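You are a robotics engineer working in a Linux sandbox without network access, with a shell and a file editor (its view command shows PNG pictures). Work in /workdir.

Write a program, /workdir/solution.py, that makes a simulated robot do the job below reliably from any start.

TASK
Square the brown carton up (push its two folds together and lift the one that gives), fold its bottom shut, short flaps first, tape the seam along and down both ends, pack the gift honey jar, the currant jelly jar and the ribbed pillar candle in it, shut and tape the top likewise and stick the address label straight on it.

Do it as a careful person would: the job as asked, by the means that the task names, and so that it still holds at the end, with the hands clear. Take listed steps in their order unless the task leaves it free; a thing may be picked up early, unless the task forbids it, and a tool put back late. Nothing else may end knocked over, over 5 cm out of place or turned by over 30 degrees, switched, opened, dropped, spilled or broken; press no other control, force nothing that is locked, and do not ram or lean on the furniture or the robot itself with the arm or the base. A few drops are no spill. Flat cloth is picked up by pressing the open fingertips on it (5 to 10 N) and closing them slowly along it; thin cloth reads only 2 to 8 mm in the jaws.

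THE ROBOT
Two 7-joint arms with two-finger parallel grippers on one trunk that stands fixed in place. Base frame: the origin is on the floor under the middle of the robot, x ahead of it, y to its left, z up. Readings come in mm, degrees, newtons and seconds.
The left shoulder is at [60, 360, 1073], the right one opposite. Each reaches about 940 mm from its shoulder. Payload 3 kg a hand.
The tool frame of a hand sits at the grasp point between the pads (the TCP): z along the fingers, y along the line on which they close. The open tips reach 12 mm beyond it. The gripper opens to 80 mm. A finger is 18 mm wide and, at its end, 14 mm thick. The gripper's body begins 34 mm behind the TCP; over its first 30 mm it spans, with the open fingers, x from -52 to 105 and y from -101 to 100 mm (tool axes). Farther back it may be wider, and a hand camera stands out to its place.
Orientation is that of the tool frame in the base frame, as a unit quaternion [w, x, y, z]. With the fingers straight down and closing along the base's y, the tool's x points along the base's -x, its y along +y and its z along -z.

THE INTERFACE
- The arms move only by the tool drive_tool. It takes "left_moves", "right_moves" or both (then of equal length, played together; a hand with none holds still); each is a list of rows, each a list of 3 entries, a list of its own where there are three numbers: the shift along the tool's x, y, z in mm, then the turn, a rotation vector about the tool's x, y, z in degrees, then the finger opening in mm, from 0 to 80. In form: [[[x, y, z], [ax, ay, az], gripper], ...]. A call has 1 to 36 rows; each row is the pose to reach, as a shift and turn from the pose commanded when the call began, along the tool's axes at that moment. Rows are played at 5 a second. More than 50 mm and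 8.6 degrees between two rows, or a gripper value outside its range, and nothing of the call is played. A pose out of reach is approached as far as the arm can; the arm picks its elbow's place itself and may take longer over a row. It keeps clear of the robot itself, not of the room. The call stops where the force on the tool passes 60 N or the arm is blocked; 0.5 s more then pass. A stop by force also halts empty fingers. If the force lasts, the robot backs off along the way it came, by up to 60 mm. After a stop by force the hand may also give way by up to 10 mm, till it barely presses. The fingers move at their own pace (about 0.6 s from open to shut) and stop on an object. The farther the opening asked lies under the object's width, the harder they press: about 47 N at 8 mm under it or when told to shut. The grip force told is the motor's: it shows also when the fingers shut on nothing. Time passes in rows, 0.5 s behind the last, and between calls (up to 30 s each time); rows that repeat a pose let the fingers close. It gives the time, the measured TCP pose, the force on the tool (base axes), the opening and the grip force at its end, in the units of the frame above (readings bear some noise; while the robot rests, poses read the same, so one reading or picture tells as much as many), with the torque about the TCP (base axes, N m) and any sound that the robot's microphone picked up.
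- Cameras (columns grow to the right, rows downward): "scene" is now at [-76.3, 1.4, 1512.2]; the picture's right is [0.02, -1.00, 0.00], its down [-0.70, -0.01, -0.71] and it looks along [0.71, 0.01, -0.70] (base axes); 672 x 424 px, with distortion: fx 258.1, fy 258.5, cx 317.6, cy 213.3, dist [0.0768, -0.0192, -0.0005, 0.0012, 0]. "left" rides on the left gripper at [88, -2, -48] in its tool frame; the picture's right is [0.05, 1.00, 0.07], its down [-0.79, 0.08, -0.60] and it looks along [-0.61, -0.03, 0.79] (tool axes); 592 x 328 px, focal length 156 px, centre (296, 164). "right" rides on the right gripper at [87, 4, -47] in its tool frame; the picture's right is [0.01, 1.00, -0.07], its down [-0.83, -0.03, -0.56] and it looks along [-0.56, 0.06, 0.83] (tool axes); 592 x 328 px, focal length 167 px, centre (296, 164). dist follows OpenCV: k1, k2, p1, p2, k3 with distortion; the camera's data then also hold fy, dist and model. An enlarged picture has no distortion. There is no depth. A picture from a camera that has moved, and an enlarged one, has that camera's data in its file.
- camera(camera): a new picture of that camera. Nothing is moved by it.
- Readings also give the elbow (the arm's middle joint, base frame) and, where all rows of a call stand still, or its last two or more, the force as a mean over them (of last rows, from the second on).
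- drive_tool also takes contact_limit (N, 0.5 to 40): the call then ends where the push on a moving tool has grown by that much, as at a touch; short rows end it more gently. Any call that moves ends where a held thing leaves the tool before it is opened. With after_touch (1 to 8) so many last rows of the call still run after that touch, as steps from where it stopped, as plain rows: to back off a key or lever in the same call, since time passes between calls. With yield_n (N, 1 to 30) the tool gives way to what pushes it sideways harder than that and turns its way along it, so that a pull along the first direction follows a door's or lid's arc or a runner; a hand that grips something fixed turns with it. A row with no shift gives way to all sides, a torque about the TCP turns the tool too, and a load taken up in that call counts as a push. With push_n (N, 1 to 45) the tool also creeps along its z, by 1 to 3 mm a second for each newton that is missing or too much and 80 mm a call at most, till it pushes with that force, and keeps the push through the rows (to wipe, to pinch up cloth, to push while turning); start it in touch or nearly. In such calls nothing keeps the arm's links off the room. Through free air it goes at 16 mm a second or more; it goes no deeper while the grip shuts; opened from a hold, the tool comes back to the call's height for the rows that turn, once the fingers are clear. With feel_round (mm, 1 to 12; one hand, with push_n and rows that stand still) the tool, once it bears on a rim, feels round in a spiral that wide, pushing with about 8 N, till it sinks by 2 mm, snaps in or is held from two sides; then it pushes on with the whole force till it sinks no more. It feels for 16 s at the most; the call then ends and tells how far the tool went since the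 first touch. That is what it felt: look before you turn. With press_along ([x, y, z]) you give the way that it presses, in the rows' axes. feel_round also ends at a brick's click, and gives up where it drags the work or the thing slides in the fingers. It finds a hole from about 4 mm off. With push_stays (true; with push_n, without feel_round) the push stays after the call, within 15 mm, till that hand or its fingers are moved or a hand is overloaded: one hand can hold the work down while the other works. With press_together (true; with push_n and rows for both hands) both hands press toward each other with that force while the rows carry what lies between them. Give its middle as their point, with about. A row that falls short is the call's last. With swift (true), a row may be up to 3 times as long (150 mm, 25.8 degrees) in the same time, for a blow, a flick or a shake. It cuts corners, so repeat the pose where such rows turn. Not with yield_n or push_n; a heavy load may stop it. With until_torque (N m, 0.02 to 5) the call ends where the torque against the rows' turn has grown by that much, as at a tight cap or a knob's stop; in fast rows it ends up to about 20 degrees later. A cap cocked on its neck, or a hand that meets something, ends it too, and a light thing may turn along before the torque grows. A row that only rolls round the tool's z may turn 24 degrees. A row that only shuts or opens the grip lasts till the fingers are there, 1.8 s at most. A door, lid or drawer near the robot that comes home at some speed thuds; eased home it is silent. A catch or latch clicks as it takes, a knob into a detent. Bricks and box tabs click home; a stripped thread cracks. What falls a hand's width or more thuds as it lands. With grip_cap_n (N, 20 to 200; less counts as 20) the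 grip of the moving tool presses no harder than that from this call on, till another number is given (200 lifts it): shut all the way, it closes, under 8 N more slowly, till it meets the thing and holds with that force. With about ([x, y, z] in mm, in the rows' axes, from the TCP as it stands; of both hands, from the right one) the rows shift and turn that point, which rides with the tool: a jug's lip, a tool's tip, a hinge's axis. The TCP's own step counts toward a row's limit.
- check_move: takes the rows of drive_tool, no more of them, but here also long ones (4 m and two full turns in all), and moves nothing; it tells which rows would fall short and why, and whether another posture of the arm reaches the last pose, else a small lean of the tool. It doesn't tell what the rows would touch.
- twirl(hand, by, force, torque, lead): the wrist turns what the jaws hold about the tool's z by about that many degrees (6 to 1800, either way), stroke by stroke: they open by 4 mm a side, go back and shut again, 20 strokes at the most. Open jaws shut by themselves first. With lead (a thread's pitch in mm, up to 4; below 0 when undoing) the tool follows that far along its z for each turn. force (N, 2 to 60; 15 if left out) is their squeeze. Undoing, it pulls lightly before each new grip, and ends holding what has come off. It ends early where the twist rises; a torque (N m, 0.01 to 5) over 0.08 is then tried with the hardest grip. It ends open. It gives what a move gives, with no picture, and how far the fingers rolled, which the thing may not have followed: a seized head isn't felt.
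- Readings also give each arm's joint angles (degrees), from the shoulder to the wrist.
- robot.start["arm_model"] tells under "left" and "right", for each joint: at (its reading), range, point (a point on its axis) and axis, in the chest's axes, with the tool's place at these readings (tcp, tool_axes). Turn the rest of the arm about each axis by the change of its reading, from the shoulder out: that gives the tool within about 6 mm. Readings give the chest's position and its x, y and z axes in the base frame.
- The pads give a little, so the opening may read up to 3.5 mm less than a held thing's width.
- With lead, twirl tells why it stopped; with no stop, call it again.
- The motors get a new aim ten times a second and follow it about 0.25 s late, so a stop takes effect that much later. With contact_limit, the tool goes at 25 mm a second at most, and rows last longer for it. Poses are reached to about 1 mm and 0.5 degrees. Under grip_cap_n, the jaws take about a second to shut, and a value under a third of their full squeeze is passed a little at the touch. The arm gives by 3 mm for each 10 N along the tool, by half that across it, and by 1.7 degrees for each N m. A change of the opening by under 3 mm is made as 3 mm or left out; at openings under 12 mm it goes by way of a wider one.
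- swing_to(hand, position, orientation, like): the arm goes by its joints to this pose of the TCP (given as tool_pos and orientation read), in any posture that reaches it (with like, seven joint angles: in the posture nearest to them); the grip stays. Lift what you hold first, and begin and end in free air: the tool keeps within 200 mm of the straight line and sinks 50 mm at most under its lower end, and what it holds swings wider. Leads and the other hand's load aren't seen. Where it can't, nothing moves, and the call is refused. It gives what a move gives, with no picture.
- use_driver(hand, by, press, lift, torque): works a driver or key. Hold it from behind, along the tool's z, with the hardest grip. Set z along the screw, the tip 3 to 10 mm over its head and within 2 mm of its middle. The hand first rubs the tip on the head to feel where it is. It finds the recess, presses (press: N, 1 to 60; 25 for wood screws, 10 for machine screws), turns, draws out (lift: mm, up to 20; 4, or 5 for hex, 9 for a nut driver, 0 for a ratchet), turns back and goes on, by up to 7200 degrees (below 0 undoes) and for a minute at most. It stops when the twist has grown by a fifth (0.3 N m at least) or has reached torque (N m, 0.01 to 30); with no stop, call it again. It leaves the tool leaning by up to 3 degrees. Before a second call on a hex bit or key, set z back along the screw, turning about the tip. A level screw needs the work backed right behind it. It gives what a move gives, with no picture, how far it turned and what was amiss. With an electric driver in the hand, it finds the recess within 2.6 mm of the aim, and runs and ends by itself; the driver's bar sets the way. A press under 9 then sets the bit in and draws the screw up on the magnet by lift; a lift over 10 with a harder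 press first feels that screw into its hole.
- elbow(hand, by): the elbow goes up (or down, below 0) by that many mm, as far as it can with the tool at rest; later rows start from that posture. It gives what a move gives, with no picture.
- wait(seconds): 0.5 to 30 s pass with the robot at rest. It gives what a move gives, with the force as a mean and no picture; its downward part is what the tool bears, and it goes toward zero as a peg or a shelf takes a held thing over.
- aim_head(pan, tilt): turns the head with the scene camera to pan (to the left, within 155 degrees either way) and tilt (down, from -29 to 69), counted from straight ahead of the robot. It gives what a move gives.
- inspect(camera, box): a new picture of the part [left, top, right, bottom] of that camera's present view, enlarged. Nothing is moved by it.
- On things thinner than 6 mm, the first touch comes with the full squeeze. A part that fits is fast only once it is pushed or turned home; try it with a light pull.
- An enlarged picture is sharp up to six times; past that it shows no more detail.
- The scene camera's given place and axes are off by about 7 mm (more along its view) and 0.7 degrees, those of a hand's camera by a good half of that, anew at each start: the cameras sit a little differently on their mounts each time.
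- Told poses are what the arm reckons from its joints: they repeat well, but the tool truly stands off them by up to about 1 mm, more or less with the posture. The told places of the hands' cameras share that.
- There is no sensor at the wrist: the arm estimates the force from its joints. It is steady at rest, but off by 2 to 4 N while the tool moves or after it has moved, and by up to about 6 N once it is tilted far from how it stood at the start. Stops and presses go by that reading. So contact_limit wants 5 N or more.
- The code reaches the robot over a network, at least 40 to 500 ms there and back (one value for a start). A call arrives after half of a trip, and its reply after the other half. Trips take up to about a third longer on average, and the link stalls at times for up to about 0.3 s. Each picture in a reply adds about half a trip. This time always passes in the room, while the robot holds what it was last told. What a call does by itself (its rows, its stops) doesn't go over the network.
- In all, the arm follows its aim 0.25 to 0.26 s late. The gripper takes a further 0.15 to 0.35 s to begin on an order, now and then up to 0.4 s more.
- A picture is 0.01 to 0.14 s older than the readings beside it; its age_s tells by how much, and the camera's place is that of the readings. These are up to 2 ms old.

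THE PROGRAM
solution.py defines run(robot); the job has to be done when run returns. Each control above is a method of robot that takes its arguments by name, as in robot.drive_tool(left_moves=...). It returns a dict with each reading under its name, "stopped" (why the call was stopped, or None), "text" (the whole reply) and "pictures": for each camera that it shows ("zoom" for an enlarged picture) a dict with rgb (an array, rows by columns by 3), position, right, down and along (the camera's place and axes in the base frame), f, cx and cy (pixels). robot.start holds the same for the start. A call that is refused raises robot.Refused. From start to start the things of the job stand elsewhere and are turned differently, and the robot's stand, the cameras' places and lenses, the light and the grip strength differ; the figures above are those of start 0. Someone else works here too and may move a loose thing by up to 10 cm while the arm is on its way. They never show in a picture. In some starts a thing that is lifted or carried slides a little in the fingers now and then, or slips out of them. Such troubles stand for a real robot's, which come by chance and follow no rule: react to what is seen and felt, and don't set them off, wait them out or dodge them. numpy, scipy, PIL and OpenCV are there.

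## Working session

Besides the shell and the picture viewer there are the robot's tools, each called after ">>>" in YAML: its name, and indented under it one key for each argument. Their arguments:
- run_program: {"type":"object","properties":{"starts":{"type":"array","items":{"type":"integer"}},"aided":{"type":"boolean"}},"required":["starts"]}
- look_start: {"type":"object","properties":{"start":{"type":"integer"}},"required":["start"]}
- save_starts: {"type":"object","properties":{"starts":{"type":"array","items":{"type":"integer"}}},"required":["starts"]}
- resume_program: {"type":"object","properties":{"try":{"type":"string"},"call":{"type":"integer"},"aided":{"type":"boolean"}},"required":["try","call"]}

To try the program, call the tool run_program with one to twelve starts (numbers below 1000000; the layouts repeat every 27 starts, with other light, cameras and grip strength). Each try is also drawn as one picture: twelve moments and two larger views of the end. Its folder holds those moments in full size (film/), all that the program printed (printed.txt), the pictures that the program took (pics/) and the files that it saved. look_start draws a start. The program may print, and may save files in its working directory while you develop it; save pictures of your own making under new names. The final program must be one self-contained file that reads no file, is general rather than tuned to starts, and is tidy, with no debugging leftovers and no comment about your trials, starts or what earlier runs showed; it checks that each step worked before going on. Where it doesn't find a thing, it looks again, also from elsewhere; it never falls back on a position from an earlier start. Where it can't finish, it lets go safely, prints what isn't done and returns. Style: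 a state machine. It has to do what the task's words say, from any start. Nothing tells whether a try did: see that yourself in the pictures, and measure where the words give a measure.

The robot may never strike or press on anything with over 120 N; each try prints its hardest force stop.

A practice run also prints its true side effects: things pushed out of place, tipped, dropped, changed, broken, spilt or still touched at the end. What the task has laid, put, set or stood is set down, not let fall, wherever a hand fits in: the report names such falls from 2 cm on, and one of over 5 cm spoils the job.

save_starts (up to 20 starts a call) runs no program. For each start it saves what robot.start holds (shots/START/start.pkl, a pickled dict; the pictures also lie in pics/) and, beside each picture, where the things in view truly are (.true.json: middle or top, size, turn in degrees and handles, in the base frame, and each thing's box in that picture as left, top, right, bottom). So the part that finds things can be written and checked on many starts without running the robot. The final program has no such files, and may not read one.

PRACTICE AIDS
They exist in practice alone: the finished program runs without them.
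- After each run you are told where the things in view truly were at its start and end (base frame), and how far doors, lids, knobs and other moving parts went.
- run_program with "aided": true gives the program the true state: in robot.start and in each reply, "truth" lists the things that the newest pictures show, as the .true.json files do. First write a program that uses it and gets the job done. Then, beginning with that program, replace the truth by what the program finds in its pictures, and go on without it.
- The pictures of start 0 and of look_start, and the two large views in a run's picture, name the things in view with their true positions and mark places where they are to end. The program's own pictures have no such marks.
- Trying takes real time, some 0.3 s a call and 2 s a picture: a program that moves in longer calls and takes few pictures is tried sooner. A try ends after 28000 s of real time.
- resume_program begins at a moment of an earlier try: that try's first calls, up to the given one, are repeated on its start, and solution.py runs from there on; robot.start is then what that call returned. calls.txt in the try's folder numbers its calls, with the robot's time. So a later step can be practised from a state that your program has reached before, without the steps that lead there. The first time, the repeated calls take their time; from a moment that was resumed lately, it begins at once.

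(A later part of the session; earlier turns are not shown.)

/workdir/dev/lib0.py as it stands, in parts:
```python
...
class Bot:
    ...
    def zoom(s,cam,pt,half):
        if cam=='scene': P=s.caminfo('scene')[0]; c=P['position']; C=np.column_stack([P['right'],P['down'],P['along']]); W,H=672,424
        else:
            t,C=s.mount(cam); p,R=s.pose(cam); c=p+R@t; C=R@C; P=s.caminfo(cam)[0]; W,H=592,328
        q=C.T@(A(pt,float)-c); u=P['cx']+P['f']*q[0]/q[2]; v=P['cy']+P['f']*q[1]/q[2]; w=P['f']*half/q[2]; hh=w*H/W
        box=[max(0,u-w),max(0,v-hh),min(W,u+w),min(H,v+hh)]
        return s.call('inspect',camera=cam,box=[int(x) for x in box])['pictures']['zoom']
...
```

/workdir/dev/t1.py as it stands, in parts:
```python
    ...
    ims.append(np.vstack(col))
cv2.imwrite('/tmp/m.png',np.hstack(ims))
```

>>> run_program:
  starts: [20,21,22,23,24,25,26,243,244,245,246,247]

```text
start 20: the program ran to its end; ended at 1583 s after 710 calls; force stops 0; side effects: none; picture: runs/131_start20/film.png
truly, at the start (base frame, mm): brown carton middle [696.0, -221.0, 748.0], turned -71.0 degrees; gift honey jar middle [787.0, 144.0, 781.0], turned 169.0 degrees; brown carton inside top [656.0, -235.0, 830.0], turned -71.0 degrees; currant jelly jar middle [650.0, 179.0, 781.0], turned -1.0 degrees; ribbed pillar candle middle [661.0, -42.0, 776.0], turned -127.0 degrees; address label middle [818.0, 25.0, 822.0], turned -94.0 degrees; brown carton left bottom flap middle [606.0, -221.0, 755.0], turned to 0.0 degrees (shut 90.0, open 0.0); brown carton front bottom flap middle [612.0, -251.0, 748.0], turned to 0.0 degrees (shut 90.0, open 0.0); brown carton left wall middle [686.0, -193.0, 755.0], turned to 2.0 degrees (shut 90.0, open 0.0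); brown carton back bottom flap middle [664.0, -402.0, 758.0], turned to 0.0 degrees (shut 90.0, open 0.0); parcel string ball middle [762.0, 296.0, 777.0], turned -113.0 degrees; brown carton back wall middle [748.0, -372.0, 758.0], turned to 178.0 degrees (shut 90.0, open 0.0); brown carton left top flap middle [766.0, -165.0, 755.0], turned to 0.0 degrees (shut 90.0, open 0.0); brown carton front top flap middle [780.0, -192.0, 748.0], turned to 0.0 degrees (shut 90.0, open 0.0); brown carton back top flap middle [832.0, -343.0, 758.0], turned to 0.0 degrees (shut 90.0, open 0.0); label feeder middle [844.0, 23.0, 784.0], turned -94.0 degrees
truly, at the end (base frame, mm): brown carton middle [710.0, -87.0, 796.0], turned -30.0 degrees; gift honey jar middle [706.0, -190.0, 789.0], turned -13.0 degrees; brown carton inside top [668.0, -158.0, 754.0], turned -30.0 degrees; currant jelly jar middle [628.0, -141.0, 789.0], turned -4.0 degrees; ribbed pillar candle middle [691.0, -122.0, 780.0], turned -41.0 degrees; address label middle [681.0, -122.0, 846.0], turned -120.0 degrees
truly, parts that move: brown carton left bottom flap turns from 90 (shut) to 0 (open) degrees: 0 at the start, -0.3 to 114.5 on the way, 89.7 at the end; brown carton front bottom flap turns from 90 (shut) to 0 (open) degrees: 0 at the start, -132 to 90.3 on the way, 90 at the end; brown carton left wall turns from 90 (shut) to 0 (open) degrees: 2 at the start, 2 to 135 on the way, 88.3 at the end; brown carton back bottom flap turns from 90 (shut) to 0 (open) degrees: 0 at the start, -6.6 to 90.3 on the way, 90 at the end; brown carton back wall turns from 90 (shut) to 0 (open) degrees: 178 at the start, 45 to 178 on the way, 91.7 at the end; brown carton left top flap turns from 90 (shut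) to 0 (open) degrees: 0 at the start, -41.1 to 101 on the way, 89.9 at the end; brown carton front top flap turns from 90 (shut) to 0 (open) degrees: 0 at the start, -99.6 to 90.3 on the way, 90.2 at the end; brown carton back top flap turns from 90 (shut) to 0 (open) degrees: 0 at the start, -128.8 to 90.3 on the way, 90.1 at the end
Trouble in tape: stopped in row 27 (right hand): the held thing left the tool; the commanded pose is now the measured one
Trouble in fetch_gun: stopped in row 7 (right hand): the held thing left the tool; the commanded pose is now the measured one
Trouble in fetch_gun: stopped in row 5 (right hand): the held thing left the tool; the commanded pose is now the measured one
The parcel is ready.

start 21: the program ran to its end; ended at 1405 s after 589 calls; force stops 0; side effects: none; picture: runs/131_start21/film.png
truly, at the start (base frame, mm): brown carton middle [715.0, -145.0, 732.0], turned -96.0 degrees; gift honey jar middle [772.0, 226.0, 765.0], turned -15.0 degrees; brown carton inside top [673.0, -140.0, 814.0], turned -96.0 degrees; currant jelly jar middle [609.0, 273.0, 765.0], turned 168.0 degrees; ribbed pillar candle middle [601.0, 74.0, 760.0], turned 159.0 degrees; address label middle [840.0, 91.0, 806.0], turned -100.0 degrees; parcel string ball middle [671.0, 352.0, 761.0], turned -121.0 degrees; brown carton back bottom flap middle [610.0, -295.0, 742.0], turned to 0.0 degrees (shut 90.0, open 0.0); brown carton right bottom flap middle [611.0, -325.0, 735.0], turned to -0.0 degrees (shut 90.0, open 0.0); brown carton front bottom flap middle [626.0, -136.0, 732.0], turned to 0.0 degrees (shut 90.0, open 0.0); brown carton left bottom flap middle [633.0, -106.0, 739.0], turned to 0.0 degrees (shut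 90.0, open 0.0); brown carton back wall middle [699.0, -304.0, 742.0], turned to 178.0 degrees (shut 90.0, open 0.0); brown carton left wall middle [718.0, -115.0, 739.0], turned to 2.0 degrees (shut 90.0, open 0.0)
truly, at the end (base frame, mm): brown carton middle [713.0, -86.0, 780.0], turned -29.0 degrees; gift honey jar middle [708.0, -186.0, 773.0], turned 162.0 degrees; brown carton inside top [673.0, -157.0, 738.0], turned -29.0 degrees; currant jelly jar middle [630.0, -143.0, 773.0], turned 161.0 degrees; ribbed pillar candle middle [696.0, -122.0, 764.0], turned 158.0 degrees; address label middle [689.0, -123.0, 830.0], turned -119.0 degrees
truly, parts that move: brown carton back bottom flap turns from 90 (shut) to 0 (open) degrees: 0 at the start, -5 to 90.3 on the way, 90 at the end; brown carton right bottom flap turns from 90 (shut) to 0 (open) degrees: -0 at the start, -0 to 119 on the way, 89.7 at the end; brown carton front bottom flap turns from 90 (shut) to 0 (open) degrees: 0 at the start, -132.2 to 90.3 on the way, 90 at the end; brown carton left bottom flap turns from 90 (shut) to 0 (open) degrees: 0 at the start, -0.4 to 112.9 on the way, 89.7 at the end; brown carton back wall turns from 90 (shut) to 0 (open) degrees: 178 at the start, 45 to 178 on the way, 91.5 at the end; brown carton left wall turns from 90 (shut) to 0 (open) degrees: 2 at the start, 2 to 135 on the way, 88.5 at the end; brown carton left top flap turns from 90 (shut) to 0 (open) degrees: 0 at the start, -42.5 to 101 on the way, 89.9 at the end; brown carton front top flap turns from 90 (shut) to 0 (open) degrees: 0 at the start, -100 to 90.3 on the way, 90.2 at the end
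Trouble in fetch_gun: stopped in row 4 (right hand): the held thing left the tool; the commanded pose is now the measured one
The parcel is ready.

start 22: the program ran to its end; ended at 132 s after 66 calls; force stops 0; side effects: none; picture: runs/131_start22/film.png
truly, at the start (base frame, mm): brown carton middle [626.0, -334.0, 740.0], turned -107.0 degrees; gift honey jar middle [644.0, -137.0, 773.0], turned -84.0 degrees; brown carton inside top [586.0, -322.0, 822.0], turned -107.0 degrees; currant jelly jar middle [698.0, 76.0, 773.0], turned 51.0 degrees; ribbed pillar candle middle [610.0, 29.0, 768.0], turned 146.0 degrees; address label middle [808.0, -72.0, 814.0], turned -93.0 degrees; brown carton back bottom flap middle [496.0, -462.0, 750.0], turned to 0.0 degrees (shut 90.0, open 0.0); brown carton right bottom flap middle [491.0, -492.0, 743.0], turned to -0.0 degrees (shut 90.0, open 0.0); brown carton back wall middle [581.0, -487.0, 750.0], turned to 178.0 degrees (shut 90.0, open 0.0); brown carton front bottom flap middle [541.0, -309.0, 740.0], turned to 0.0 degrees (shut 90.0, open 0.0); brown carton left bottom flap middle [554.0, -281.0, 747.0], turned to 0.0 degrees (shut 90.0, open 0.0); brown carton left wall middle [635.0, -305.0, 747.0], turned to 2.0 degrees (shut 90.0, open 0.0); brown carton back top flap middle [666.0, -513.0, 750.0], turned to 0.0 degrees (shut 90.0, open 0.0); brown carton front top flap middle [712.0, -359.0, 740.0], turned to 0.0 degrees (shut 90.0, open 0.0); brown carton left top flap middle [716.0, -329.0, 747.0], turned to 0.0 degrees (shut 90.0, open 0.0); red tape gun middle [703.0, -690.0, 767.0], turned -31.0 degrees
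truly, at the end (base frame, mm): brown carton middle [627.0, -334.0, 740.0], turned -107.0 degrees; gift honey jar middle [644.0, -137.0, 773.0], turned -84.0 degrees; brown carton inside top [586.0, -322.0, 822.0], turned -107.0 degrees; currant jelly jar middle [698.0, 76.0, 773.0], turned 51.0 degrees; ribbed pillar candle middle [610.0, 29.0, 768.0], turned 146.0 degrees; address label middle [808.0, -72.0, 814.0], turned -93.0 degrees
truly, parts that move: brown carton back bottom flap turns from 90 (shut) to 0 (open) degrees: 0 at the start, 0 to 0 on the way, 0 at the end; brown carton right bottom flap turns from 90 (shut) to 0 (open) degrees: -0 at the start, -0 to -0 on the way, -0 at the end; brown carton back wall turns from 90 (shut) to 0 (open) degrees: 178 at the start, 178 to 178 on the way, 178 at the end; brown carton front bottom flap turns from 90 (shut) to 0 (open) degrees: 0 at the start, 0 to 0 on the way, 0 at the end; brown carton left bottom flap turns from 90 (shut) to 0 (open) degrees: 0 at the start, 0 to 0 on the way, 0 at the end; brown carton left wall turns from 90 (shut) to 0 (open) degrees: 2 at the start, 2 to 2 on the way, 2 at the end; brown carton back top flap turns from 90 (shut) to 0 (open) degrees: 0 at the start, 0 to 0 on the way, 0 at the end; brown carton front top flap turns from 90 (shut) to 0 (open) degrees: 0 at the start, 0 to 0 on the way, 0 at the end
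Trouble in survey: there is no room to open the carton
Trouble in survey: there is no room to open the carton
Trouble in survey: there is no room to open the carton
Not done: squaring the carton, taping its bottom, packing, taping its top, labelling

start 23: the program ran to its end; ended at 1703 s after 686 calls; force stops 1, the hardest at 60 N; side effects: none; picture: runs/131_start23/film.png
truly, at the start (base frame, mm): gift honey jar middle [698.0, 276.0, 773.0], turned -157.0 degrees; brown carton inside top [727.0, -155.0, 821.0], turned -102.0 degrees; currant jelly jar middle [675.0, 73.0, 773.0], turned 143.0 degrees; ribbed pillar candle middle [858.0, 214.0, 768.0], turned -48.0 degrees; address label middle [864.0, 41.0, 813.0], turned -89.0 degrees; brown carton back bottom flap middle [647.0, -302.0, 749.0], turned to 0.0 degrees (shut 90.0, open 0.0); brown carton right bottom flap middle [644.0, -332.0, 742.0], turned to -0.0 degrees (shut 90.0, open 0.0); brown carton back wall middle [734.0, -321.0, 749.0], turned to 178.0 degrees (shut 90.0, open 0.0); parcel string ball middle [748.0, 352.0, 768.0], turned -125.0 degrees; brown carton front bottom flap middle [681.0, -145.0, 740.0], turned to 0.0 degrees (shut 90.0, open 0.0); brown carton left bottom flap middle [692.0, -117.0, 746.0], turned to 0.0 degrees (shut 90.0, open 0.0); brown carton left wall middle [775.0, -135.0, 746.0], turned to 2.0 degrees (shut 90.0, open 0.0); brown carton back top flap middle [820.0, -340.0, 749.0], turned to 0.0 degrees (shut 90.0, open 0.0); brown carton left top flap middle [857.0, -153.0, 746.0], turned to 0.0 degrees (shut 90.0, open 0.0)
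truly, at the end (base frame, mm): brown carton middle [715.0, -78.0, 788.0], turned -30.0 degrees; gift honey jar middle [633.0, -133.0, 780.0], turned -162.0 degrees; brown carton inside top [674.0, -149.0, 746.0], turned -30.0 degrees; currant jelly jar middle [712.0, -180.0, 780.0], turned 141.0 degrees; ribbed pillar candle middle [697.0, -112.0, 771.0], turned -48.0 degrees; address label middle [684.0, -116.0, 838.0], turned -121.0 degrees
truly, parts that move: brown carton back bottom flap turns from 90 (shut) to 0 (open) degrees: 0 at the start, -5.7 to 90.3 on the way, 90 at the end; brown carton right bottom flap turns from 90 (shut) to 0 (open) degrees: -0 at the start, -0 to 113.6 on the way, 89.7 at the end; brown carton back wall turns from 90 (shut) to 0 (open) degrees: 178 at the start, 45 to 178 on the way, 91.9 at the end; brown carton front bottom flap turns from 90 (shut) to 0 (open) degrees: 0 at the start, -135.6 to 90.3 on the way, 90 at the end; brown carton left bottom flap turns from 90 (shut) to 0 (open) degrees: 0 at the start, -0.4 to 115 on the way, 89.7 at the end; brown carton left wall turns from 90 (shut) to 0 (open) degrees: 2 at the start, 2 to 135 on the way, 88.1 at the end; brown carton back top flap turns from 90 (shut) to 0 (open) degrees: 0 at the start, -132.9 to 90.3 on the way, 90.1 at the end; brown carton left top flap turns from 90 (shut) to 0 (open) degrees: 0 at the start, -40.8 to 101 on the way, 89.9 at the end
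Trouble in fetch_gun: stopped in row 15 (right hand): the held thing left the tool; the commanded pose is now the measured one
Trouble in fetch_gun: stopped in row 8 (right hand): the held thing left the tool; the commanded pose is now the measured one
Trouble in return_gun: a hand met something in its way
Trouble in return_gun: a hand met something in its way
Trouble in draw_gun: stopped in row 14 (right hand): the force on the tool passed its limit at 60 N (the readings are from after the stop); the commanded pose is now the measured one
The parcel is ready.

start 24: the program ran to its end; ended at 1517 s after 644 calls; force stops 0; side effects: none; picture: runs/131_start24/film.png
truly, at the start (base frame, mm): brown carton middle [659.0, -261.0, 743.0], turned -84.0 degrees; gift honey jar middle [647.0, -104.0, 776.0], turned 111.0 degrees; brown carton inside top [617.0, -266.0, 824.0], turned -84.0 degrees; currant jelly jar middle [735.0, 127.0, 776.0], turned -146.0 degrees; ribbed pillar candle middle [731.0, -111.0, 771.0], turned 93.0 degrees; address label middle [877.0, -29.0, 816.0], turned -68.0 degrees; brown carton back bottom flap middle [586.0, -429.0, 752.0], turned to 0.0 degrees (shut 90.0, open 0.0); brown carton back wall middle [674.0, -421.0, 752.0], turned to 178.0 degrees (shut 90.0, open 0.0); brown carton front bottom flap middle [570.0, -270.0, 743.0], turned to 0.0 degrees (shut 90.0, open 0.0); brown carton left bottom flap middle [571.0, -240.0, 749.0], turned to 0.0 degrees (shut 90.0, open 0.0); brown carton left wall middle [656.0, -231.0, 749.0], turned to 2.0 degrees (shut 90.0, open 0.0); brown carton back top flap middle [763.0, -412.0, 752.0], turned to 0.0 degrees (shut 90.0, open 0.0); brown carton front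 top flap middle [747.0, -253.0, 743.0], turned to 0.0 degrees (shut 90.0, open 0.0); brown carton left top flap middle [740.0, -223.0, 749.0], turned to 0.0 degrees (shut 90.0, open 0.0); parcel string ball middle [898.0, 224.0, 771.0], turned -59.0 degrees
truly, at the end (base frame, mm): brown carton middle [695.0, -175.0, 791.0], turned -29.0 degrees; gift honey jar middle [693.0, -277.0, 783.0], turned 110.0 degrees; brown carton inside top [655.0, -246.0, 749.0], turned -29.0 degrees; currant jelly jar middle [613.0, -230.0, 783.0], turned -147.0 degrees; ribbed pillar candle middle [676.0, -210.0, 774.0], turned 105.0 degrees; address label middle [672.0, -211.0, 841.0], turned -119.0 degrees
truly, parts that move: brown carton back bottom flap turns from 90 (shut) to 0 (open) degrees: 0 at the start, -4.2 to 90.3 on the way, 90 at the end; brown carton back wall turns from 90 (shut) to 0 (open) degrees: 178 at the start, 45 to 178 on the way, 91.6 at the end; brown carton front bottom flap turns from 90 (shut) to 0 (open) degrees: 0 at the start, -134.8 to 90.3 on the way, 90 at the end; brown carton left bottom flap turns from 90 (shut) to 0 (open) degrees: 0 at the start, -1.1 to 116.7 on the way, 89.7 at the end; brown carton left wall turns from 90 (shut) to 0 (open) degrees: 2 at the start, 2 to 135 on the way, 88.4 at the end; brown carton back top flap turns from 90 (shut) to 0 (open) degrees: 0 at the start, -135 to 90.3 on the way, 90.1 at the end; brown carton front top flap turns from 90 (shut) to 0 (open) degrees: 0 at the start, -98.6 to 90.3 on the way, 90.1 at the end; brown carton left top flap turns from 90 (shut) to 0 (open) degrees: 0 at the start, -41.6 to 101 on the way, 89.9 at the end
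Trouble in fetch_gun: stopped in row 11 (right hand): the held thing left the tool; the commanded pose is now the measured one
Trouble in pack: stopped in row 3 (left hand): the held thing left the tool; the commanded pose is now the measured one
The parcel is ready.

start 25: the program ran to its end; ended at 1396 s after 638 calls; force stops 0; side effects: none; picture: runs/131_start25/film.png
truly, at the start (base frame, mm): brown carton middle [688.0, -150.0, 746.0], turned -84.0 degrees; gift honey jar middle [641.0, 241.0, 779.0], turned 21.0 degrees; brown carton inside top [646.0, -155.0, 828.0], turned -84.0 degrees; currant jelly jar middle [572.0, 112.0, 779.0], turned 30.0 degrees; ribbed pillar candle middle [659.0, 75.0, 774.0], turned -4.0 degrees; address label middle [806.0, 36.0, 820.0], turned -96.0 degrees; brown carton back bottom flap middle [617.0, -319.0, 756.0], turned to 0.0 degrees (shut 90.0, open 0.0); brown carton back wall middle [705.0, -309.0, 756.0], turned to 178.0 degrees (shut 90.0, open 0.0); brown carton front bottom flap middle [599.0, -160.0, 746.0], turned to 0.0 degrees (shut 90.0, open 0.0); brown carton left bottom flap middle [600.0, -130.0, 753.0], turned to 0.0 degrees (shut 90.0, open 0.0); brown carton left wall middle [684.0, -120.0, 753.0], turned to 2.0 degrees (shut 90.0, open 0.0); brown carton back top flap middle [794.0, -299.0, 756.0], turned to 0.0 degrees (shut 90.0, open 0.0); brown carton front top flap middle [776.0, -140.0, 746.0], turned to 0.0 degrees (shut 90.0, open 0.0); brown carton left top flap middle [769.0, -111.0, 753.0], turned to 0.0 degrees (shut 90.0, open 0.0); parcel string ball middle [745.0, 290.0, 775.0], turned -150.0 degrees; label feeder middle [832.0, 33.0, 782.0], turned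 -96.0 degrees
truly, at the end (base frame, mm): brown carton middle [709.0, -82.0, 794.0], turned -29.0 degrees; gift honey jar middle [625.0, -139.0, 787.0], turned 20.0 degrees; brown carton inside top [669.0, -153.0, 752.0], turned -29.0 degrees; currant jelly jar middle [708.0, -184.0, 787.0], turned 29.0 degrees; ribbed pillar candle middle [690.0, -118.0, 778.0], turned -8.0 degrees; address label middle [681.0, -117.0, 844.0], turned -119.0 degrees
truly, parts that move: brown carton back bottom flap turns from 90 (shut) to 0 (open) degrees: 0 at the start, -5.8 to 90.3 on the way, 90 at the end; brown carton back wall turns from 90 (shut) to 0 (open) degrees: 178 at the start, 45 to 178 on the way, 91.5 at the end; brown carton front bottom flap turns from 90 (shut) to 0 (open) degrees: 0 at the start, -133.4 to 90.3 on the way, 90 at the end; brown carton left bottom flap turns from 90 (shut) to 0 (open) degrees: 0 at the start, -0.5 to 115.6 on the way, 89.7 at the end; brown carton left wall turns from 90 (shut) to 0 (open) degrees: 2 at the start, 2 to 135 on the way, 88.5 at the end; brown carton back top flap turns from 90 (shut) to 0 (open) degrees: 0 at the start, -132.3 to 90.3 on the way, 90.1 at the end; brown carton front top flap turns from 90 (shut) to 0 (open) degrees: 0 at the start, -99.4 to 90.3 on the way, 90.2 at the end; brown carton left top flap turns from 90 (shut) to 0 (open) degrees: 0 at the start, -40.3 to 101 on the way, 89.9 at the end
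Trouble in tape: stopped in row 26 (right hand): the held thing left the tool; the commanded pose is now the measured one
Trouble in return_gun: stopped in row 3 (right hand): the held thing left the tool; the commanded pose is now the measured one
The parcel is ready.

start 26: the program ran to its end; ended at 1396 s after 603 calls; force stops 0; side effects: none; picture: runs/131_start26/film.png
truly, at the start (base frame, mm): brown carton middle [739.0, -136.0, 751.0], turned -81.0 degrees; gift honey jar middle [715.0, 217.0, 784.0], turned 152.0 degrees; brown carton inside top [698.0, -143.0, 832.0], turned -81.0 degrees; currant jelly jar middle [624.0, 158.0, 784.0], turned 143.0 degrees; ribbed pillar candle middle [646.0, 60.0, 779.0], turned 127.0 degrees; address label middle [863.0, 175.0, 824.0], turned -101.0 degrees; parcel string ball middle [844.0, 409.0, 779.0], turned -84.0 degrees; brown carton back bottom flap middle [677.0, -308.0, 760.0], turned to 0.0 degrees (shut 90.0, open 0.0); label feeder middle [888.0, 170.0, 786.0], turned -101.0 degrees; brown carton front bottom flap middle [652.0, -150.0, 751.0], turned to 0.0 degrees (shut 90.0, open 0.0); brown carton left bottom flap middle [651.0, -120.0, 757.0], turned to 0.0 degrees (shut 90.0, open 0.0); brown carton right bottom flap middle [686.0, -337.0, 754.0], turned to -0.0 degrees (shut 90.0, open 0.0); brown carton back wall middle [765.0, -294.0, 760.0], turned to 178.0 degrees (shut 90.0, open 0.0); brown carton left wall middle [734.0, -106.0, 757.0], turned to 2.0 degrees (shut 90.0, open 0.0)
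truly, at the end (base frame, mm): brown carton middle [725.0, -80.0, 799.0], turned -27.0 degrees; gift honey jar middle [724.0, -186.0, 791.0], turned -28.0 degrees; brown carton inside top [688.0, -153.0, 757.0], turned -27.0 degrees; currant jelly jar middle [645.0, -141.0, 791.0], turned 144.0 degrees; ribbed pillar candle middle [708.0, -116.0, 782.0], turned 127.0 degrees; address label middle [700.0, -116.0, 849.0], turned -117.0 degrees
truly, parts that move: brown carton back bottom flap turns from 90 (shut) to 0 (open) degrees: 0 at the start, -3.7 to 90.3 on the way, 90 at the end; brown carton front bottom flap turns from 90 (shut) to 0 (open) degrees: 0 at the start, -134 to 90.3 on the way, 90 at the end; brown carton left bottom flap turns from 90 (shut) to 0 (open) degrees: 0 at the start, -1.3 to 116.8 on the way, 89.7 at the end; brown carton right bottom flap turns from 90 (shut) to 0 (open) degrees: -0 at the start, -0 to 112.2 on the way, 89.7 at the end; brown carton back wall turns from 90 (shut) to 0 (open) degrees: 178 at the start, 45 to 178 on the way, 91.4 at the end; brown carton left wall turns from 90 (shut) to 0 (open) degrees: 2 at the start, 2 to 135 on the way, 88.6 at the end; brown carton left top flap turns from 90 (shut) to 0 (open) degrees: 0 at the start, -41.3 to 101 on the way, 89.9 at the end; brown carton front top flap turns from 90 (shut) to 0 (open) degrees: 0 at the start, -99 to 90.3 on the way, 90.2 at the end
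The parcel is ready.

start 243: the program ran to its end; ended at 1256 s after 599 calls; force stops 0; side effects: none; picture: runs/131_start243/film.png
truly, at the start (base frame, mm): gift honey jar middle [677.0, 147.0, 778.0], turned 37.0 degrees; brown carton inside top [730.0, -211.0, 826.0], turned -96.0 degrees; currant jelly jar middle [652.0, -59.0, 778.0], turned 50.0 degrees; ribbed pillar candle middle [758.0, 200.0, 773.0], turned -77.0 degrees; address label middle [835.0, 16.0, 818.0], turned -85.0 degrees; brown carton back bottom flap middle [666.0, -365.0, 754.0], turned to 0.0 degrees (shut 90.0, open 0.0); brown carton right bottom flap middle [667.0, -395.0, 747.0], turned to -0.0 degrees (shut 90.0, open 0.0); brown carton front bottom flap middle [684.0, -206.0, 745.0], turned to 0.0 degrees (shut 90.0, open 0.0); brown carton left bottom flap middle [691.0, -176.0, 751.0], turned to 0.0 degrees (shut 90.0, open 0.0); brown carton back wall middle [755.0, -374.0, 754.0], turned to 178.0 degrees (shut 90.0, open 0.0); brown carton left wall middle [775.0, -185.0, 751.0], turned to 2.0 degrees (shut 90.0, open 0.0); parcel string ball middle [819.0, 265.0, 773.0], turned -55.0 degrees; brown carton back top flap middle [843.0, -384.0, 754.0], turned to 0.0 degrees (shut 90.0, open 0.0); brown carton front top flap middle [860.0, -225.0, 745.0], turned to 0.0 degrees (shut 90.0, open 0.0); brown carton left top flap middle [860.0, -194.0, 751.0], turned to 0.0 degrees (shut 90.0, open 0.0)
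truly, at the end (base frame, mm): brown carton middle [721.0, -83.0, 793.0], turned -30.0 degrees; gift honey jar middle [638.0, -140.0, 785.0], turned 32.0 degrees; brown carton inside top [680.0, -154.0, 751.0], turned -30.0 degrees; currant jelly jar middle [722.0, -183.0, 785.0], turned 45.0 degrees; ribbed pillar candle middle [703.0, -119.0, 776.0], turned -85.0 degrees; address label middle [692.0, -117.0, 843.0], turned -120.0 degrees
truly, parts that move: brown carton back bottom flap turns from 90 (shut) to 0 (open) degrees: 0 at the start, -5.4 to 90.3 on the way, 90 at the end; brown carton right bottom flap turns from 90 (shut) to 0 (open) degrees: -0 at the start, -0 to 119.9 on the way, 89.7 at the end; brown carton front bottom flap turns from 90 (shut) to 0 (open) degrees: 0 at the start, -132.6 to 90.3 on the way, 90 at the end; brown carton left bottom flap turns from 90 (shut) to 0 (open) degrees: 0 at the start, -0.3 to 116.2 on the way, 89.7 at the end; brown carton back wall turns from 90 (shut) to 0 (open) degrees: 178 at the start, 45 to 178 on the way, 91.7 at the end; brown carton left wall turns from 90 (shut) to 0 (open) degrees: 2 at the start, 2 to 135 on the way, 88.3 at the end; brown carton back top flap turns from 90 (shut) to 0 (open) degrees: 0 at the start, -130.2 to 90.3 on the way, 90.1 at the end; brown carton front top flap turns from 90 (shut) to 0 (open) degrees: 0 at the start, -99.5 to 90.3 on the way, 90.2 at the end
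The parcel is ready.

start 244: the program ran to its end; ended at 1298 s after 623 calls; force stops 0; side effects: none; picture: runs/131_start244/film.png
truly, at the start (base frame, mm): gift honey jar middle [610.0, 0.0, 779.0], turned -150.0 degrees; brown carton inside top [677.0, -214.0, 827.0], turned -92.0 degrees; currant jelly jar middle [874.0, 179.0, 779.0], turned -144.0 degrees; ribbed pillar candle middle [697.0, 44.0, 774.0], turned -92.0 degrees; address label middle [831.0, 14.0, 819.0], turned -125.0 degrees; brown carton left bottom flap middle [635.0, -183.0, 752.0], turned to 0.0 degrees (shut 90.0, open 0.0); brown carton front bottom flap middle [630.0, -213.0, 745.0], turned to 0.0 degrees (shut 90.0, open 0.0); brown carton back bottom flap middle [626.0, -372.0, 755.0], turned to 0.0 degrees (shut 90.0, open 0.0); parcel string ball middle [766.0, 198.0, 774.0], turned -38.0 degrees; brown carton left wall middle [720.0, -185.0, 752.0], turned to 2.0 degrees (shut 90.0, open 0.0); brown carton right bottom flap middle [629.0, -403.0, 748.0], turned to -0.0 degrees (shut 90.0, open 0.0); brown carton back wall middle [715.0, -375.0, 755.0], turned to 178.0 degrees (shut 90.0, open 0.0)
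truly, at the end (base frame, mm): brown carton middle [714.0, -79.0, 793.0], turned -31.0 degrees; gift honey jar middle [715.0, -182.0, 786.0], turned -162.0 degrees; brown carton inside top [673.0, -149.0, 751.0], turned -31.0 degrees; currant jelly jar middle [630.0, -134.0, 786.0], turned -112.0 degrees; ribbed pillar candle middle [697.0, -116.0, 777.0], turned -98.0 degrees; address label middle [684.0, -112.0, 844.0], turned -121.0 degrees
truly, parts that move: brown carton left bottom flap turns from 90 (shut) to 0 (open) degrees: 0 at the start, -1.2 to 111.4 on the way, 89.7 at the end; brown carton front bottom flap turns from 90 (shut) to 0 (open) degrees: 0 at the start, -134.8 to 90.3 on the way, 90 at the end; brown carton back bottom flap turns from 90 (shut) to 0 (open) degrees: 0 at the start, -5.1 to 90.3 on the way, 90 at the end; brown carton left wall turns from 90 (shut) to 0 (open) degrees: 2 at the start, 2 to 135 on the way, 88.3 at the end; brown carton right bottom flap turns from 90 (shut) to 0 (open) degrees: -0 at the start, -0 to 111.4 on the way, 89.7 at the end; brown carton back wall turns from 90 (shut) to 0 (open) degrees: 178 at the start, 45 to 178 on the way, 91.7 at the end; brown carton left top flap turns from 90 (shut) to 0 (open) degrees: 0 at the start, -31.1 to 101 on the way, 89.9 at the end; brown carton front top flap turns from 90 (shut) to 0 (open) degrees: 0 at the start, -96.8 to 90.3 on the way, 90.2 at the end
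The parcel is ready.

start 245: the program ran to its end; ended at 1211 s after 593 calls; force stops 0; side effects: none; picture: runs/131_start245/film.png
truly, at the start (base frame, mm): brown carton middle [696.0, -253.0, 751.0], turned -98.0 degrees; gift honey jar middle [735.0, -84.0, 784.0], turned 71.0 degrees; brown carton inside top [654.0, -247.0, 833.0], turned -98.0 degrees; currant jelly jar middle [754.0, 133.0, 784.0], turned 48.0 degrees; ribbed pillar candle middle [701.0, 3.0, 779.0], turned 50.0 degrees; address label middle [849.0, 10.0, 825.0], turned -117.0 degrees; brown carton back bottom flap middle [585.0, -399.0, 761.0], turned to 0.0 degrees (shut 90.0, open 0.0); brown carton right bottom flap middle [584.0, -429.0, 754.0], turned to -0.0 degrees (shut 90.0, open 0.0); brown carton front bottom flap middle [608.0, -241.0, 751.0], turned to 0.0 degrees (shut 90.0, open 0.0); brown carton left bottom flap middle [616.0, -211.0, 758.0], turned to 0.0 degrees (shut 90.0, open 0.0); brown carton back wall middle [673.0, -412.0, 761.0], turned to 178.0 degrees (shut 90.0, open 0.0); parcel string ball middle [737.0, 223.0, 779.0], turned -70.0 degrees; brown carton left wall middle [700.0, -224.0, 758.0], turned to 2.0 degrees (shut 90.0, open 0.0); brown carton back top flap middle [760.0, -425.0, 761.0], turned to 0.0 degrees (shut 90.0, open 0.0); brown carton left top flap middle [784.0, -236.0, 758.0], turned to 0.0 degrees (shut 90.0, open 0.0)
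truly, at the end (base frame, mm): brown carton middle [715.0, -76.0, 799.0], turned -30.0 degrees; gift honey jar middle [714.0, -179.0, 791.0], turned 106.0 degrees; brown carton inside top [674.0, -147.0, 757.0], turned -30.0 degrees; currant jelly jar middle [630.0, -134.0, 791.0], turned 38.0 degrees; ribbed pillar candle middle [695.0, -112.0, 783.0], turned 48.0 degrees; address label middle [698.0, -115.0, 849.0], turned -120.0 degrees
truly, parts that move: brown carton back bottom flap turns from 90 (shut) to 0 (open) degrees: 0 at the start, -5.1 to 90.3 on the way, 90 at the end; brown carton right bottom flap turns from 90 (shut) to 0 (open) degrees: -0 at the start, -0 to 113.7 on the way, 89.7 at the end; brown carton front bottom flap turns from 90 (shut) to 0 (open) degrees: 0 at the start, -133.8 to 90.3 on the way, 90 at the end; brown carton left bottom flap turns from 90 (shut) to 0 (open) degrees: 0 at the start, -1 to 115.9 on the way, 89.7 at the end; brown carton back wall turns from 90 (shut) to 0 (open) degrees: 178 at the start, 45 to 178 on the way, 91.9 at the end; brown carton left wall turns from 90 (shut) to 0 (open) degrees: 2 at the start, 2 to 135 on the way, 88.1 at the end; brown carton back top flap turns from 90 (shut) to 0 (open) degrees: 0 at the start, -132.8 to 90.3 on the way, 90.1 at the end; brown carton left top flap turns from 90 (shut) to 0 (open) degrees: 0 at the start, -29.7 to 101 on the way, 89.9 at the end
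The parcel is ready.

start 246: the program ran to its end; ended at 1458 s after 599 calls; force stops 0; side effects: none; picture: runs/131_start246/film.png
truly, at the start (base frame, mm): brown carton middle [680.0, -236.0, 741.0], turned -79.0 degrees; gift honey jar middle [690.0, -37.0, 774.0], turned 170.0 degrees; brown carton inside top [639.0, -245.0, 823.0], turned -79.0 degrees; currant jelly jar middle [639.0, 101.0, 774.0], turned -45.0 degrees; ribbed pillar candle middle [598.0, 13.0, 769.0], turned 45.0 degrees; address label middle [861.0, -31.0, 815.0], turned -98.0 degrees; brown carton left bottom flap middle [591.0, -224.0, 748.0], turned to 0.0 degrees (shut 90.0, open 0.0); brown carton front bottom flap middle [593.0, -254.0, 741.0], turned to 0.0 degrees (shut 90.0, open 0.0); brown carton back bottom flap middle [625.0, -411.0, 751.0], turned to 0.0 degrees (shut 90.0, open 0.0); brown carton left wall middle [674.0, -207.0, 748.0], turned to 2.0 degrees (shut 90.0, open 0.0); brown carton back wall middle [712.0, -393.0, 751.0], turned to 178.0 degrees (shut 90.0, open 0.0); brown carton left top flap middle [757.0, -190.0, 748.0], turned to 0.0 degrees (shut 90.0, open 0.0); brown carton front top flap middle [767.0, -219.0, 741.0], turned to 0.0 degrees (shut 90.0, open 0.0); brown carton back top flap middle [799.0, -375.0, 751.0], turned to 0.0 degrees (shut 90.0, open 0.0)
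truly, at the end (base frame, mm): brown carton middle [714.0, -75.0, 789.0], turned -25.0 degrees; gift honey jar middle [637.0, -137.0, 782.0], turned 164.0 degrees; brown carton inside top [679.0, -148.0, 747.0], turned -25.0 degrees; currant jelly jar middle [719.0, -178.0, 782.0], turned -51.0 degrees; ribbed pillar candle middle [698.0, -111.0, 773.0], turned 82.0 degrees; address label middle [689.0, -112.0, 839.0], turned -115.0 degrees
truly, parts that move: brown carton left bottom flap turns from 90 (shut) to 0 (open) degrees: 0 at the start, -0.8 to 113.8 on the way, 89.7 at the end; brown carton front bottom flap turns from 90 (shut) to 0 (open) degrees: 0 at the start, -134.2 to 90.3 on the way, 90 at the end; brown carton back bottom flap turns from 90 (shut) to 0 (open) degrees: 0 at the start, -3.6 to 90.3 on the way, 90 at the end; brown carton left wall turns from 90 (shut) to 0 (open) degrees: 2 at the start, 2 to 135 on the way, 88.5 at the end; brown carton back wall turns from 90 (shut) to 0 (open) degrees: 178 at the start, 45 to 178 on the way, 91.5 at the end; brown carton left top flap turns from 90 (shut) to 0 (open) degrees: 0 at the start, -30.1 to 101 on the way, 89.9 at the end; brown carton front top flap turns from 90 (shut) to 0 (open) degrees: 0 at the start, -97.1 to 90.3 on the way, 90.2 at the end; brown carton back top flap turns from 90 (shut) to 0 (open) degrees: 0 at the start, -135.6 to 90.3 on the way, 90.1 at the end
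The parcel is ready.

start 247: the program ran to its end; ended at 1345 s after 669 calls; force stops 0; side effects: none; picture: runs/131_start247/film.png
truly, at the start (base frame, mm): brown carton middle [705.0, -210.0, 742.0], turned -73.0 degrees; gift honey jar middle [625.0, 153.0, 775.0], turned -2.0 degrees; brown carton inside top [665.0, -223.0, 823.0], turned -73.0 degrees; currant jelly jar middle [647.0, 36.0, 775.0], turned -65.0 degrees; ribbed pillar candle middle [747.0, 155.0, 770.0], turned -5.0 degrees; address label middle [799.0, 15.0, 815.0], turned -82.0 degrees; parcel string ball middle [755.0, 330.0, 770.0], turned -30.0 degrees; brown carton back bottom flap middle [668.0, -389.0, 751.0], turned to 0.0 degrees (shut 90.0, open 0.0); brown carton front bottom flap middle [620.0, -237.0, 742.0], turned to 0.0 degrees (shut 90.0, open 0.0); brown carton left bottom flap middle [615.0, -207.0, 748.0], turned to 0.0 degrees (shut 90.0, open 0.0); label feeder middle [825.0, 19.0, 777.0], turned -82.0 degrees; brown carton back wall middle [753.0, -363.0, 751.0], turned to 178.0 degrees (shut 90.0, open 0.0); brown carton left wall middle [696.0, -181.0, 748.0], turned to 2.0 degrees (shut 90.0, open 0.0); brown carton back top flap middle [838.0, -336.0, 751.0], turned to 0.0 degrees (shut 90.0, open 0.0); brown carton front top flap middle [790.0, -184.0, 742.0], turned to 0.0 degrees (shut 90.0, open 0.0); brown carton left top flap middle [777.0, -156.0, 748.0], turned to 0.0 degrees (shut 90.0, open 0.0)
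truly, at the end (base frame, mm): brown carton middle [714.0, -111.0, 790.0], turned -30.0 degrees; gift honey jar middle [710.0, -214.0, 782.0], turned 174.0 degrees; brown carton inside top [674.0, -182.0, 748.0], turned -30.0 degrees; currant jelly jar middle [631.0, -169.0, 782.0], turned -70.0 degrees; ribbed pillar candle middle [695.0, -134.0, 773.0], turned 167.0 degrees; address label middle [689.0, -147.0, 840.0], turned -119.0 degrees
truly, parts that move: brown carton back bottom flap turns from 90 (shut) to 0 (open) degrees: 0 at the start, -3.8 to 90.3 on the way, 90 at the end; brown carton front bottom flap turns from 90 (shut) to 0 (open) degrees: 0 at the start, -135.6 to 90.3 on the way, 90 at the end; brown carton left bottom flap turns from 90 (shut) to 0 (open) degrees: 0 at the start, -1.2 to 116.7 on the way, 89.7 at the end; brown carton back wall turns from 90 (shut) to 0 (open) degrees: 178 at the start, 45 to 178 on the way, 91.9 at the end; brown carton left wall turns from 90 (shut) to 0 (open) degrees: 2 at the start, 2 to 135 on the way, 88.1 at the end; brown carton back top flap turns from 90 (shut) to 0 (open) degrees: 0 at the start, -134 to 90.3 on the way, 90.1 at the end; brown carton front top flap turns from 90 (shut) to 0 (open) degrees: 0 at the start, -96.9 to 90.3 on the way, 90.2 at the end; brown carton left top flap turns from 90 (shut) to 0 (open) degrees: 0 at the start, -41.5 to 101 on the way, 89.9 at the end
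Trouble in nudge: a hand met something in its way
The parcel is ready.
```

```bash
cd /workdir/dev; for d in $(ls -d ../runs/131_* | sort -V); do echo "## ${d##*start}: $(cut -c1-120 $d/printed.txt | tr '\n' '|')"; done
```

```text
## 20: Trouble in tape: stopped in row 27 (right hand): the held thing left the tool; the commanded pose is now the measured on|Trouble in fetch_gun: stopped in row 7 (right hand): the held thing left the tool; the commanded pose is now the measure|Trouble in fetch_gun: stopped in row 5 (right hand): the held thing left the tool; the commanded pose is now the measure|The parcel is ready.|
## 21: Trouble in fetch_gun: stopped in row 4 (right hand): the held thing left the tool; the commanded pose is now the measure|The parcel is ready.|
## 22: Trouble in survey: there is no room to open the carton|Trouble in survey: there is no room to open the carton|Trouble in survey: there is no room to open the carton|Not done: squaring the carton, taping its bottom, packing, taping its top, labelling|
## 23: Trouble in fetch_gun: stopped in row 15 (right hand): the held thing left the tool; the commanded pose is now the measur|Trouble in fetch_gun: stopped in row 8 (right hand): the held thing left the tool; the commanded pose is now the measure|Trouble in return_gun: a hand met something in its way|Trouble in return_gun: a hand met something in its way|Trouble in draw_gun: stopped in row 14 (right hand): the force on the tool passed its limit at 60 N (the readings are fr|The parcel is ready.|
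## 24: Trouble in fetch_gun: stopped in row 11 (right hand): the held thing left the tool; the commanded pose is now the measur|Trouble in pack: stopped in row 3 (left hand): the held thing left the tool; the commanded pose is now the measured one|The parcel is ready.|
## 25: Trouble in tape: stopped in row 26 (right hand): the held thing left the tool; the commanded pose is now the measured on|Trouble in return_gun: stopped in row 3 (right hand): the held thing left the tool; the commanded pose is now the measur|The parcel is ready.|
## 26: The parcel is ready.|
## 243: The parcel is ready.|
## 244: The parcel is ready.|
## 245: The parcel is ready.|
## 246: The parcel is ready.|
## 247: Trouble in nudge: a hand met something in its way|The parcel is ready.|
```

```bash
cd /workdir/dev && cat > ends.py <<'E'
"""ends.py RUN : the last zoom of each try, and the last film frame cropped"""
import sys,glob,cv2,numpy as np,re
T=[]
for d in sorted(glob.glob(f'/workdir/runs/{sys.argv[1]}_*'),key=lambda d:int(d.split('start')[1])):
    a=cv2.imread(sorted(glob.glob(d+'/film/*.png'))[-1]); h,w=a.shape[:2]; a=cv2.resize(a[int(h*.18):int(h*.68),int(w*.24):int(w*.94)],(400,180))
    z=cv2.imread(sorted(glob.glob(d+'/pics/*zoom.png'),key=lambda f:int(f.split('/')[-1].split('_')[0]))[-1]); h,w=z.shape[:2]; z=cv2.resize(z[:,(w-h*11//9)//2:(w+h*11//9)//2],(220,180))
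    t=np.hstack([a,z]); cv2.putText(t,d.split('start')[1],(3,16),0,.6,(0,255,255),2); T.append(t)
T+=[T[0]*0]*(-len(T)%3); cv2.imwrite('/tmp/m.png',np.vstack([np.hstack(T[i:i+3]) for i in range(0,len(T),3)]))
E
python ends.py 131
```

```text
(no output)
```

View /tmp/m.png

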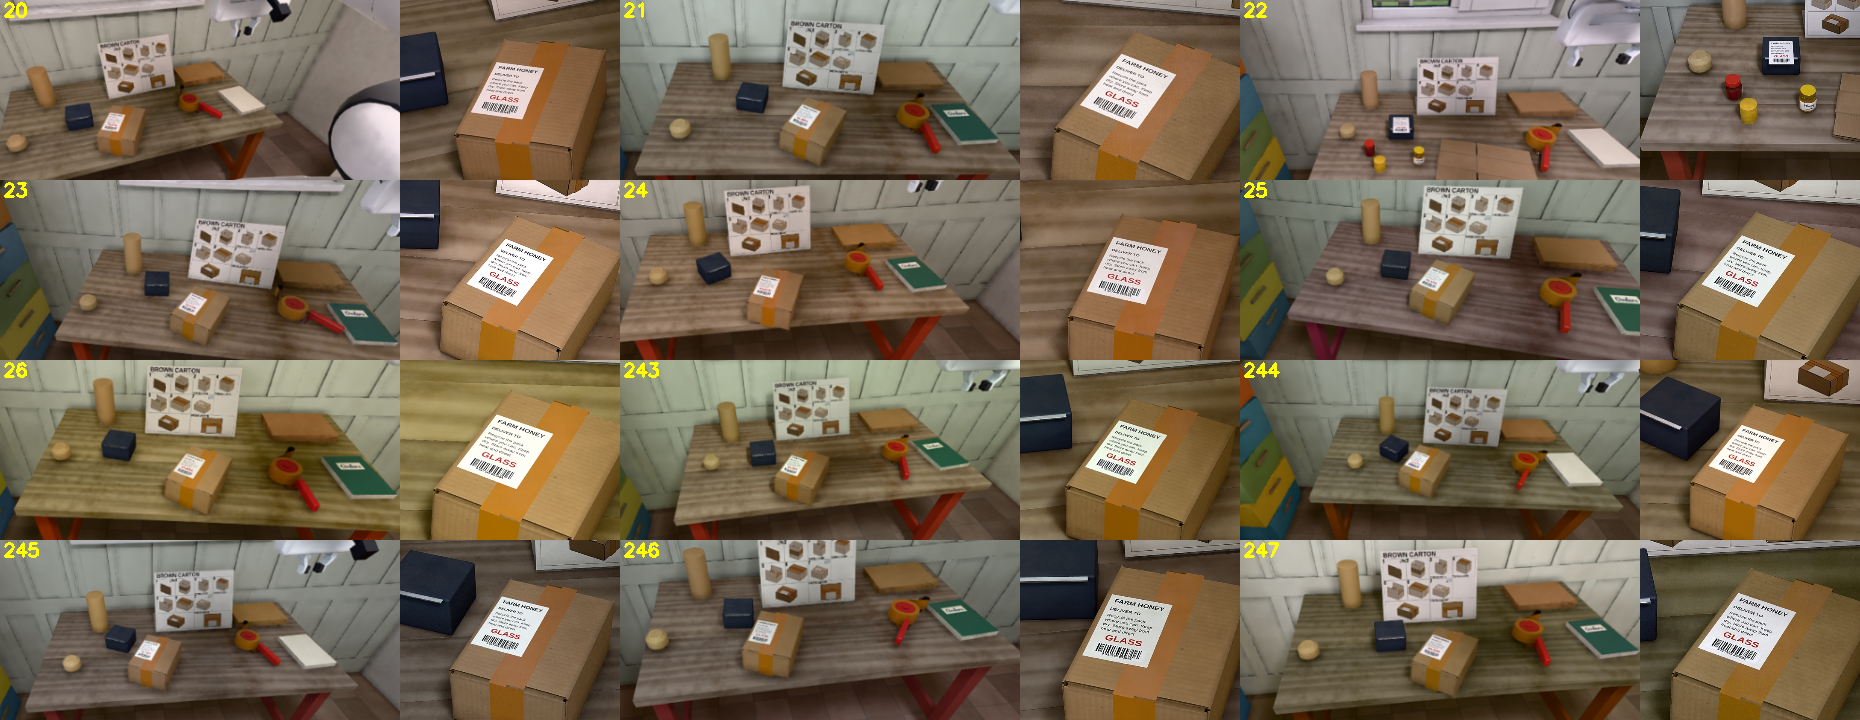

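```bash
cd /workdir/dev && python b.py -s spread; sed -n '/    def survey/,/    def find_good(/p;/def approach_flat/,/def find_fold/p' src/60_job.py; grep -n "NUDGES\|LYING_YAW" src/*.py | head -4; sed -n '/^def flat_edge/,/^def square_script/p;/^def nudged/,/^def /p' src/50_scripts.py
```

```text
ok
    def survey(self):
        """Finds all things, and what has to be moved before the carton can be opened."""
        eyes = self.eyes
        self.flat = eyes.seek("right", lambda: eyes.lying_carton(eyes.flat_carton()))
        self.label = eyes.seek("left", eyes.label)
        edge = eyes.seek("right", eyes.table_edge, self.flat)
        gun, ball = eyes.seek("right", eyes.gun, edge), None
        with suppress(Trouble):
            ball = eyes.string_ball(vec(BENCH[0], self.label.c[1] + 150, eyes.table))
        self.layout = Layout(edge, self.label, gun, ball)
        self.find_goods()
        self.opening = next((opening for opening in islice(self.layout.openings(self.flat), 25)
                             if self.bot.can_follow([opening.nudge or square_script(self.flat, opening.lying)])), None)
        require(self.opening, "there is no room to open the carton")
        self.needed = np.vstack([self.opening.balls, self.layout.work_balls])
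        self.in_way = [good for good, place in self.goods.items() if room(self.needed, goods_posts([place]))[0] < 12]
        return "clear_way" if self.in_way else "nudge" if self.opening.nudge else "square"

    def clear_way(self):
        self.move_aside(min(self.in_way, key=lambda good: stretch("left", self.goods[good])))
        return "survey"

    def find_good(self):
    def approach_flat(self, script):
        """Brings the hands down beside the flat carton, if that still lies as it did."""
        self.bot.both(self.bot.begin([script])["approach"][:1], hold=1)
        now = self.eyes.lying_carton(self.flat)
        require(all(norm(now.at(fold) - self.flat.at(fold)) < 6 for fold in (-110, 270)), "the carton has been moved")
        self.bot.both(script["approach"][1:], hold=2)

    def nudge(self):
        bot, script = self.bot, self.opening.nudge
        self.approach_flat(script)
        bot.gently(script["push"], 14)
        bot.both(script["leave"], step=20)
        bot.park()
        return "survey"

    # ------------------------------------------------------------ states: the carton

    def square(self):
        bot, lying = self.bot, self.opening.lying
        script = square_script(self.flat, lying)
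        self.approach_flat(script)
        bot.both(script["land"], step=8, hold=1)
        bot.both(script["squeeze"], step=5, hold=2)
        bot.both(script["give"], step=12, hold=1)
        bot.both(script["open"], step=4, hold=1)
        bot.both(script["clear"])
        bot.both(script["lean"], step=10)
        bot.both(script["crease"], step=3, contact_limit=14)
        bot.both(script["leave"], step=10)
        bot.park()
        self.lying = self.eyes.seek("right", self.eyes.lying_carton, replace(lying, corner=80), (15, 15, 6, 12))
        require(55 < self.lying.corner < 105 and abs(self.lying.yaw - lying.yaw) < 25, "the carton has not opened")
        return "stand_up"

    def find_fold(self):
src/58_room.py:6:HANDIEST, WORK_YAW, LYING_YAW = vec(670, -150), -26.0, -63.0
src/58_room.py:7:NUDGES = list(product((LEFT, FAR), (0, 30, -30, 60, -60), (30, 60, 90, 120)))
src/58_room.py:92:                    yield norm(shift) / 70 + ((flat.yaw - LYING_YAW) / 35) ** 2, Box(c, LYING_YAW)
src/58_room.py:101:                     for cost, nudges, start in front if len(nudges) < 2 for nudge in NUDGES
def nudged(flat, wall, offset, travel):
    """Where the flat carton ends when its far (LEFT) or right (FAR) edge is pushed, offset from the middle."""
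    angle = math.degrees(travel * offset / 110 ** 2)
    middle = flat.at(80) - turn(Z, angle / 2) @ Box(flat.c, flat.yaw).out(wall) * travel
    return Box(middle - heading(flat.yaw + angle) * 80, flat.yaw + angle, flat.corner)


def flat_edge(flat, wall, offset):
def flat_edge(flat, wall, offset):
    out = Box(flat.c, flat.yaw).out(wall)
    return flat.at(80, 0, 2) + out * (191 if wall[0] else 132) + np.cross(Z, out) * offset


def nudge_script(flat, wall, offset, travel):
    """The open right hand leans over the flat carton and draws it along by an edge."""
    def fingers(travel, gap=0.0):
        box = replace(nudged(flat, wall, offset, travel), corner=90)
        out = box.out(wall)
        point = flat_edge(box, wall, offset) + out * gap
        R = axes(leaning(-out, 15 if wall[0] else 28), x=out)
        return Pose.touching(point, R, (-FINGER_HALF_WIDTH, 0, FINGER_END), 80)

    return {"approach": rights([fingers(0, 16).by(Z * 110 - X * 30), fingers(0, 16).up(16)]),
            "push": rights([fingers(0, 16)] + [fingers(travel * share, 3) for share in np.linspace(0, 1, 6)]),
            "leave": rights([fingers(travel, 8).up(15), fingers(travel, 0).up(110)])}


def showing_script(aside):
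    """Both hands show their open fingers to the head camera, near to it and far from it."""
    def showing(*place):
        away = heading(azimuth(place))
        return Pose(vec(*place) + Y * aside, axes(leaning(away, 15), x=-away), 80)

    return {"show": [(showing(x, left, z), showing(x, right, z))
                     for x, left, right, z in ((450, 160, -260, 1130), (470, 260, -130, 1000), (650, 120, -400, 890))]}
```

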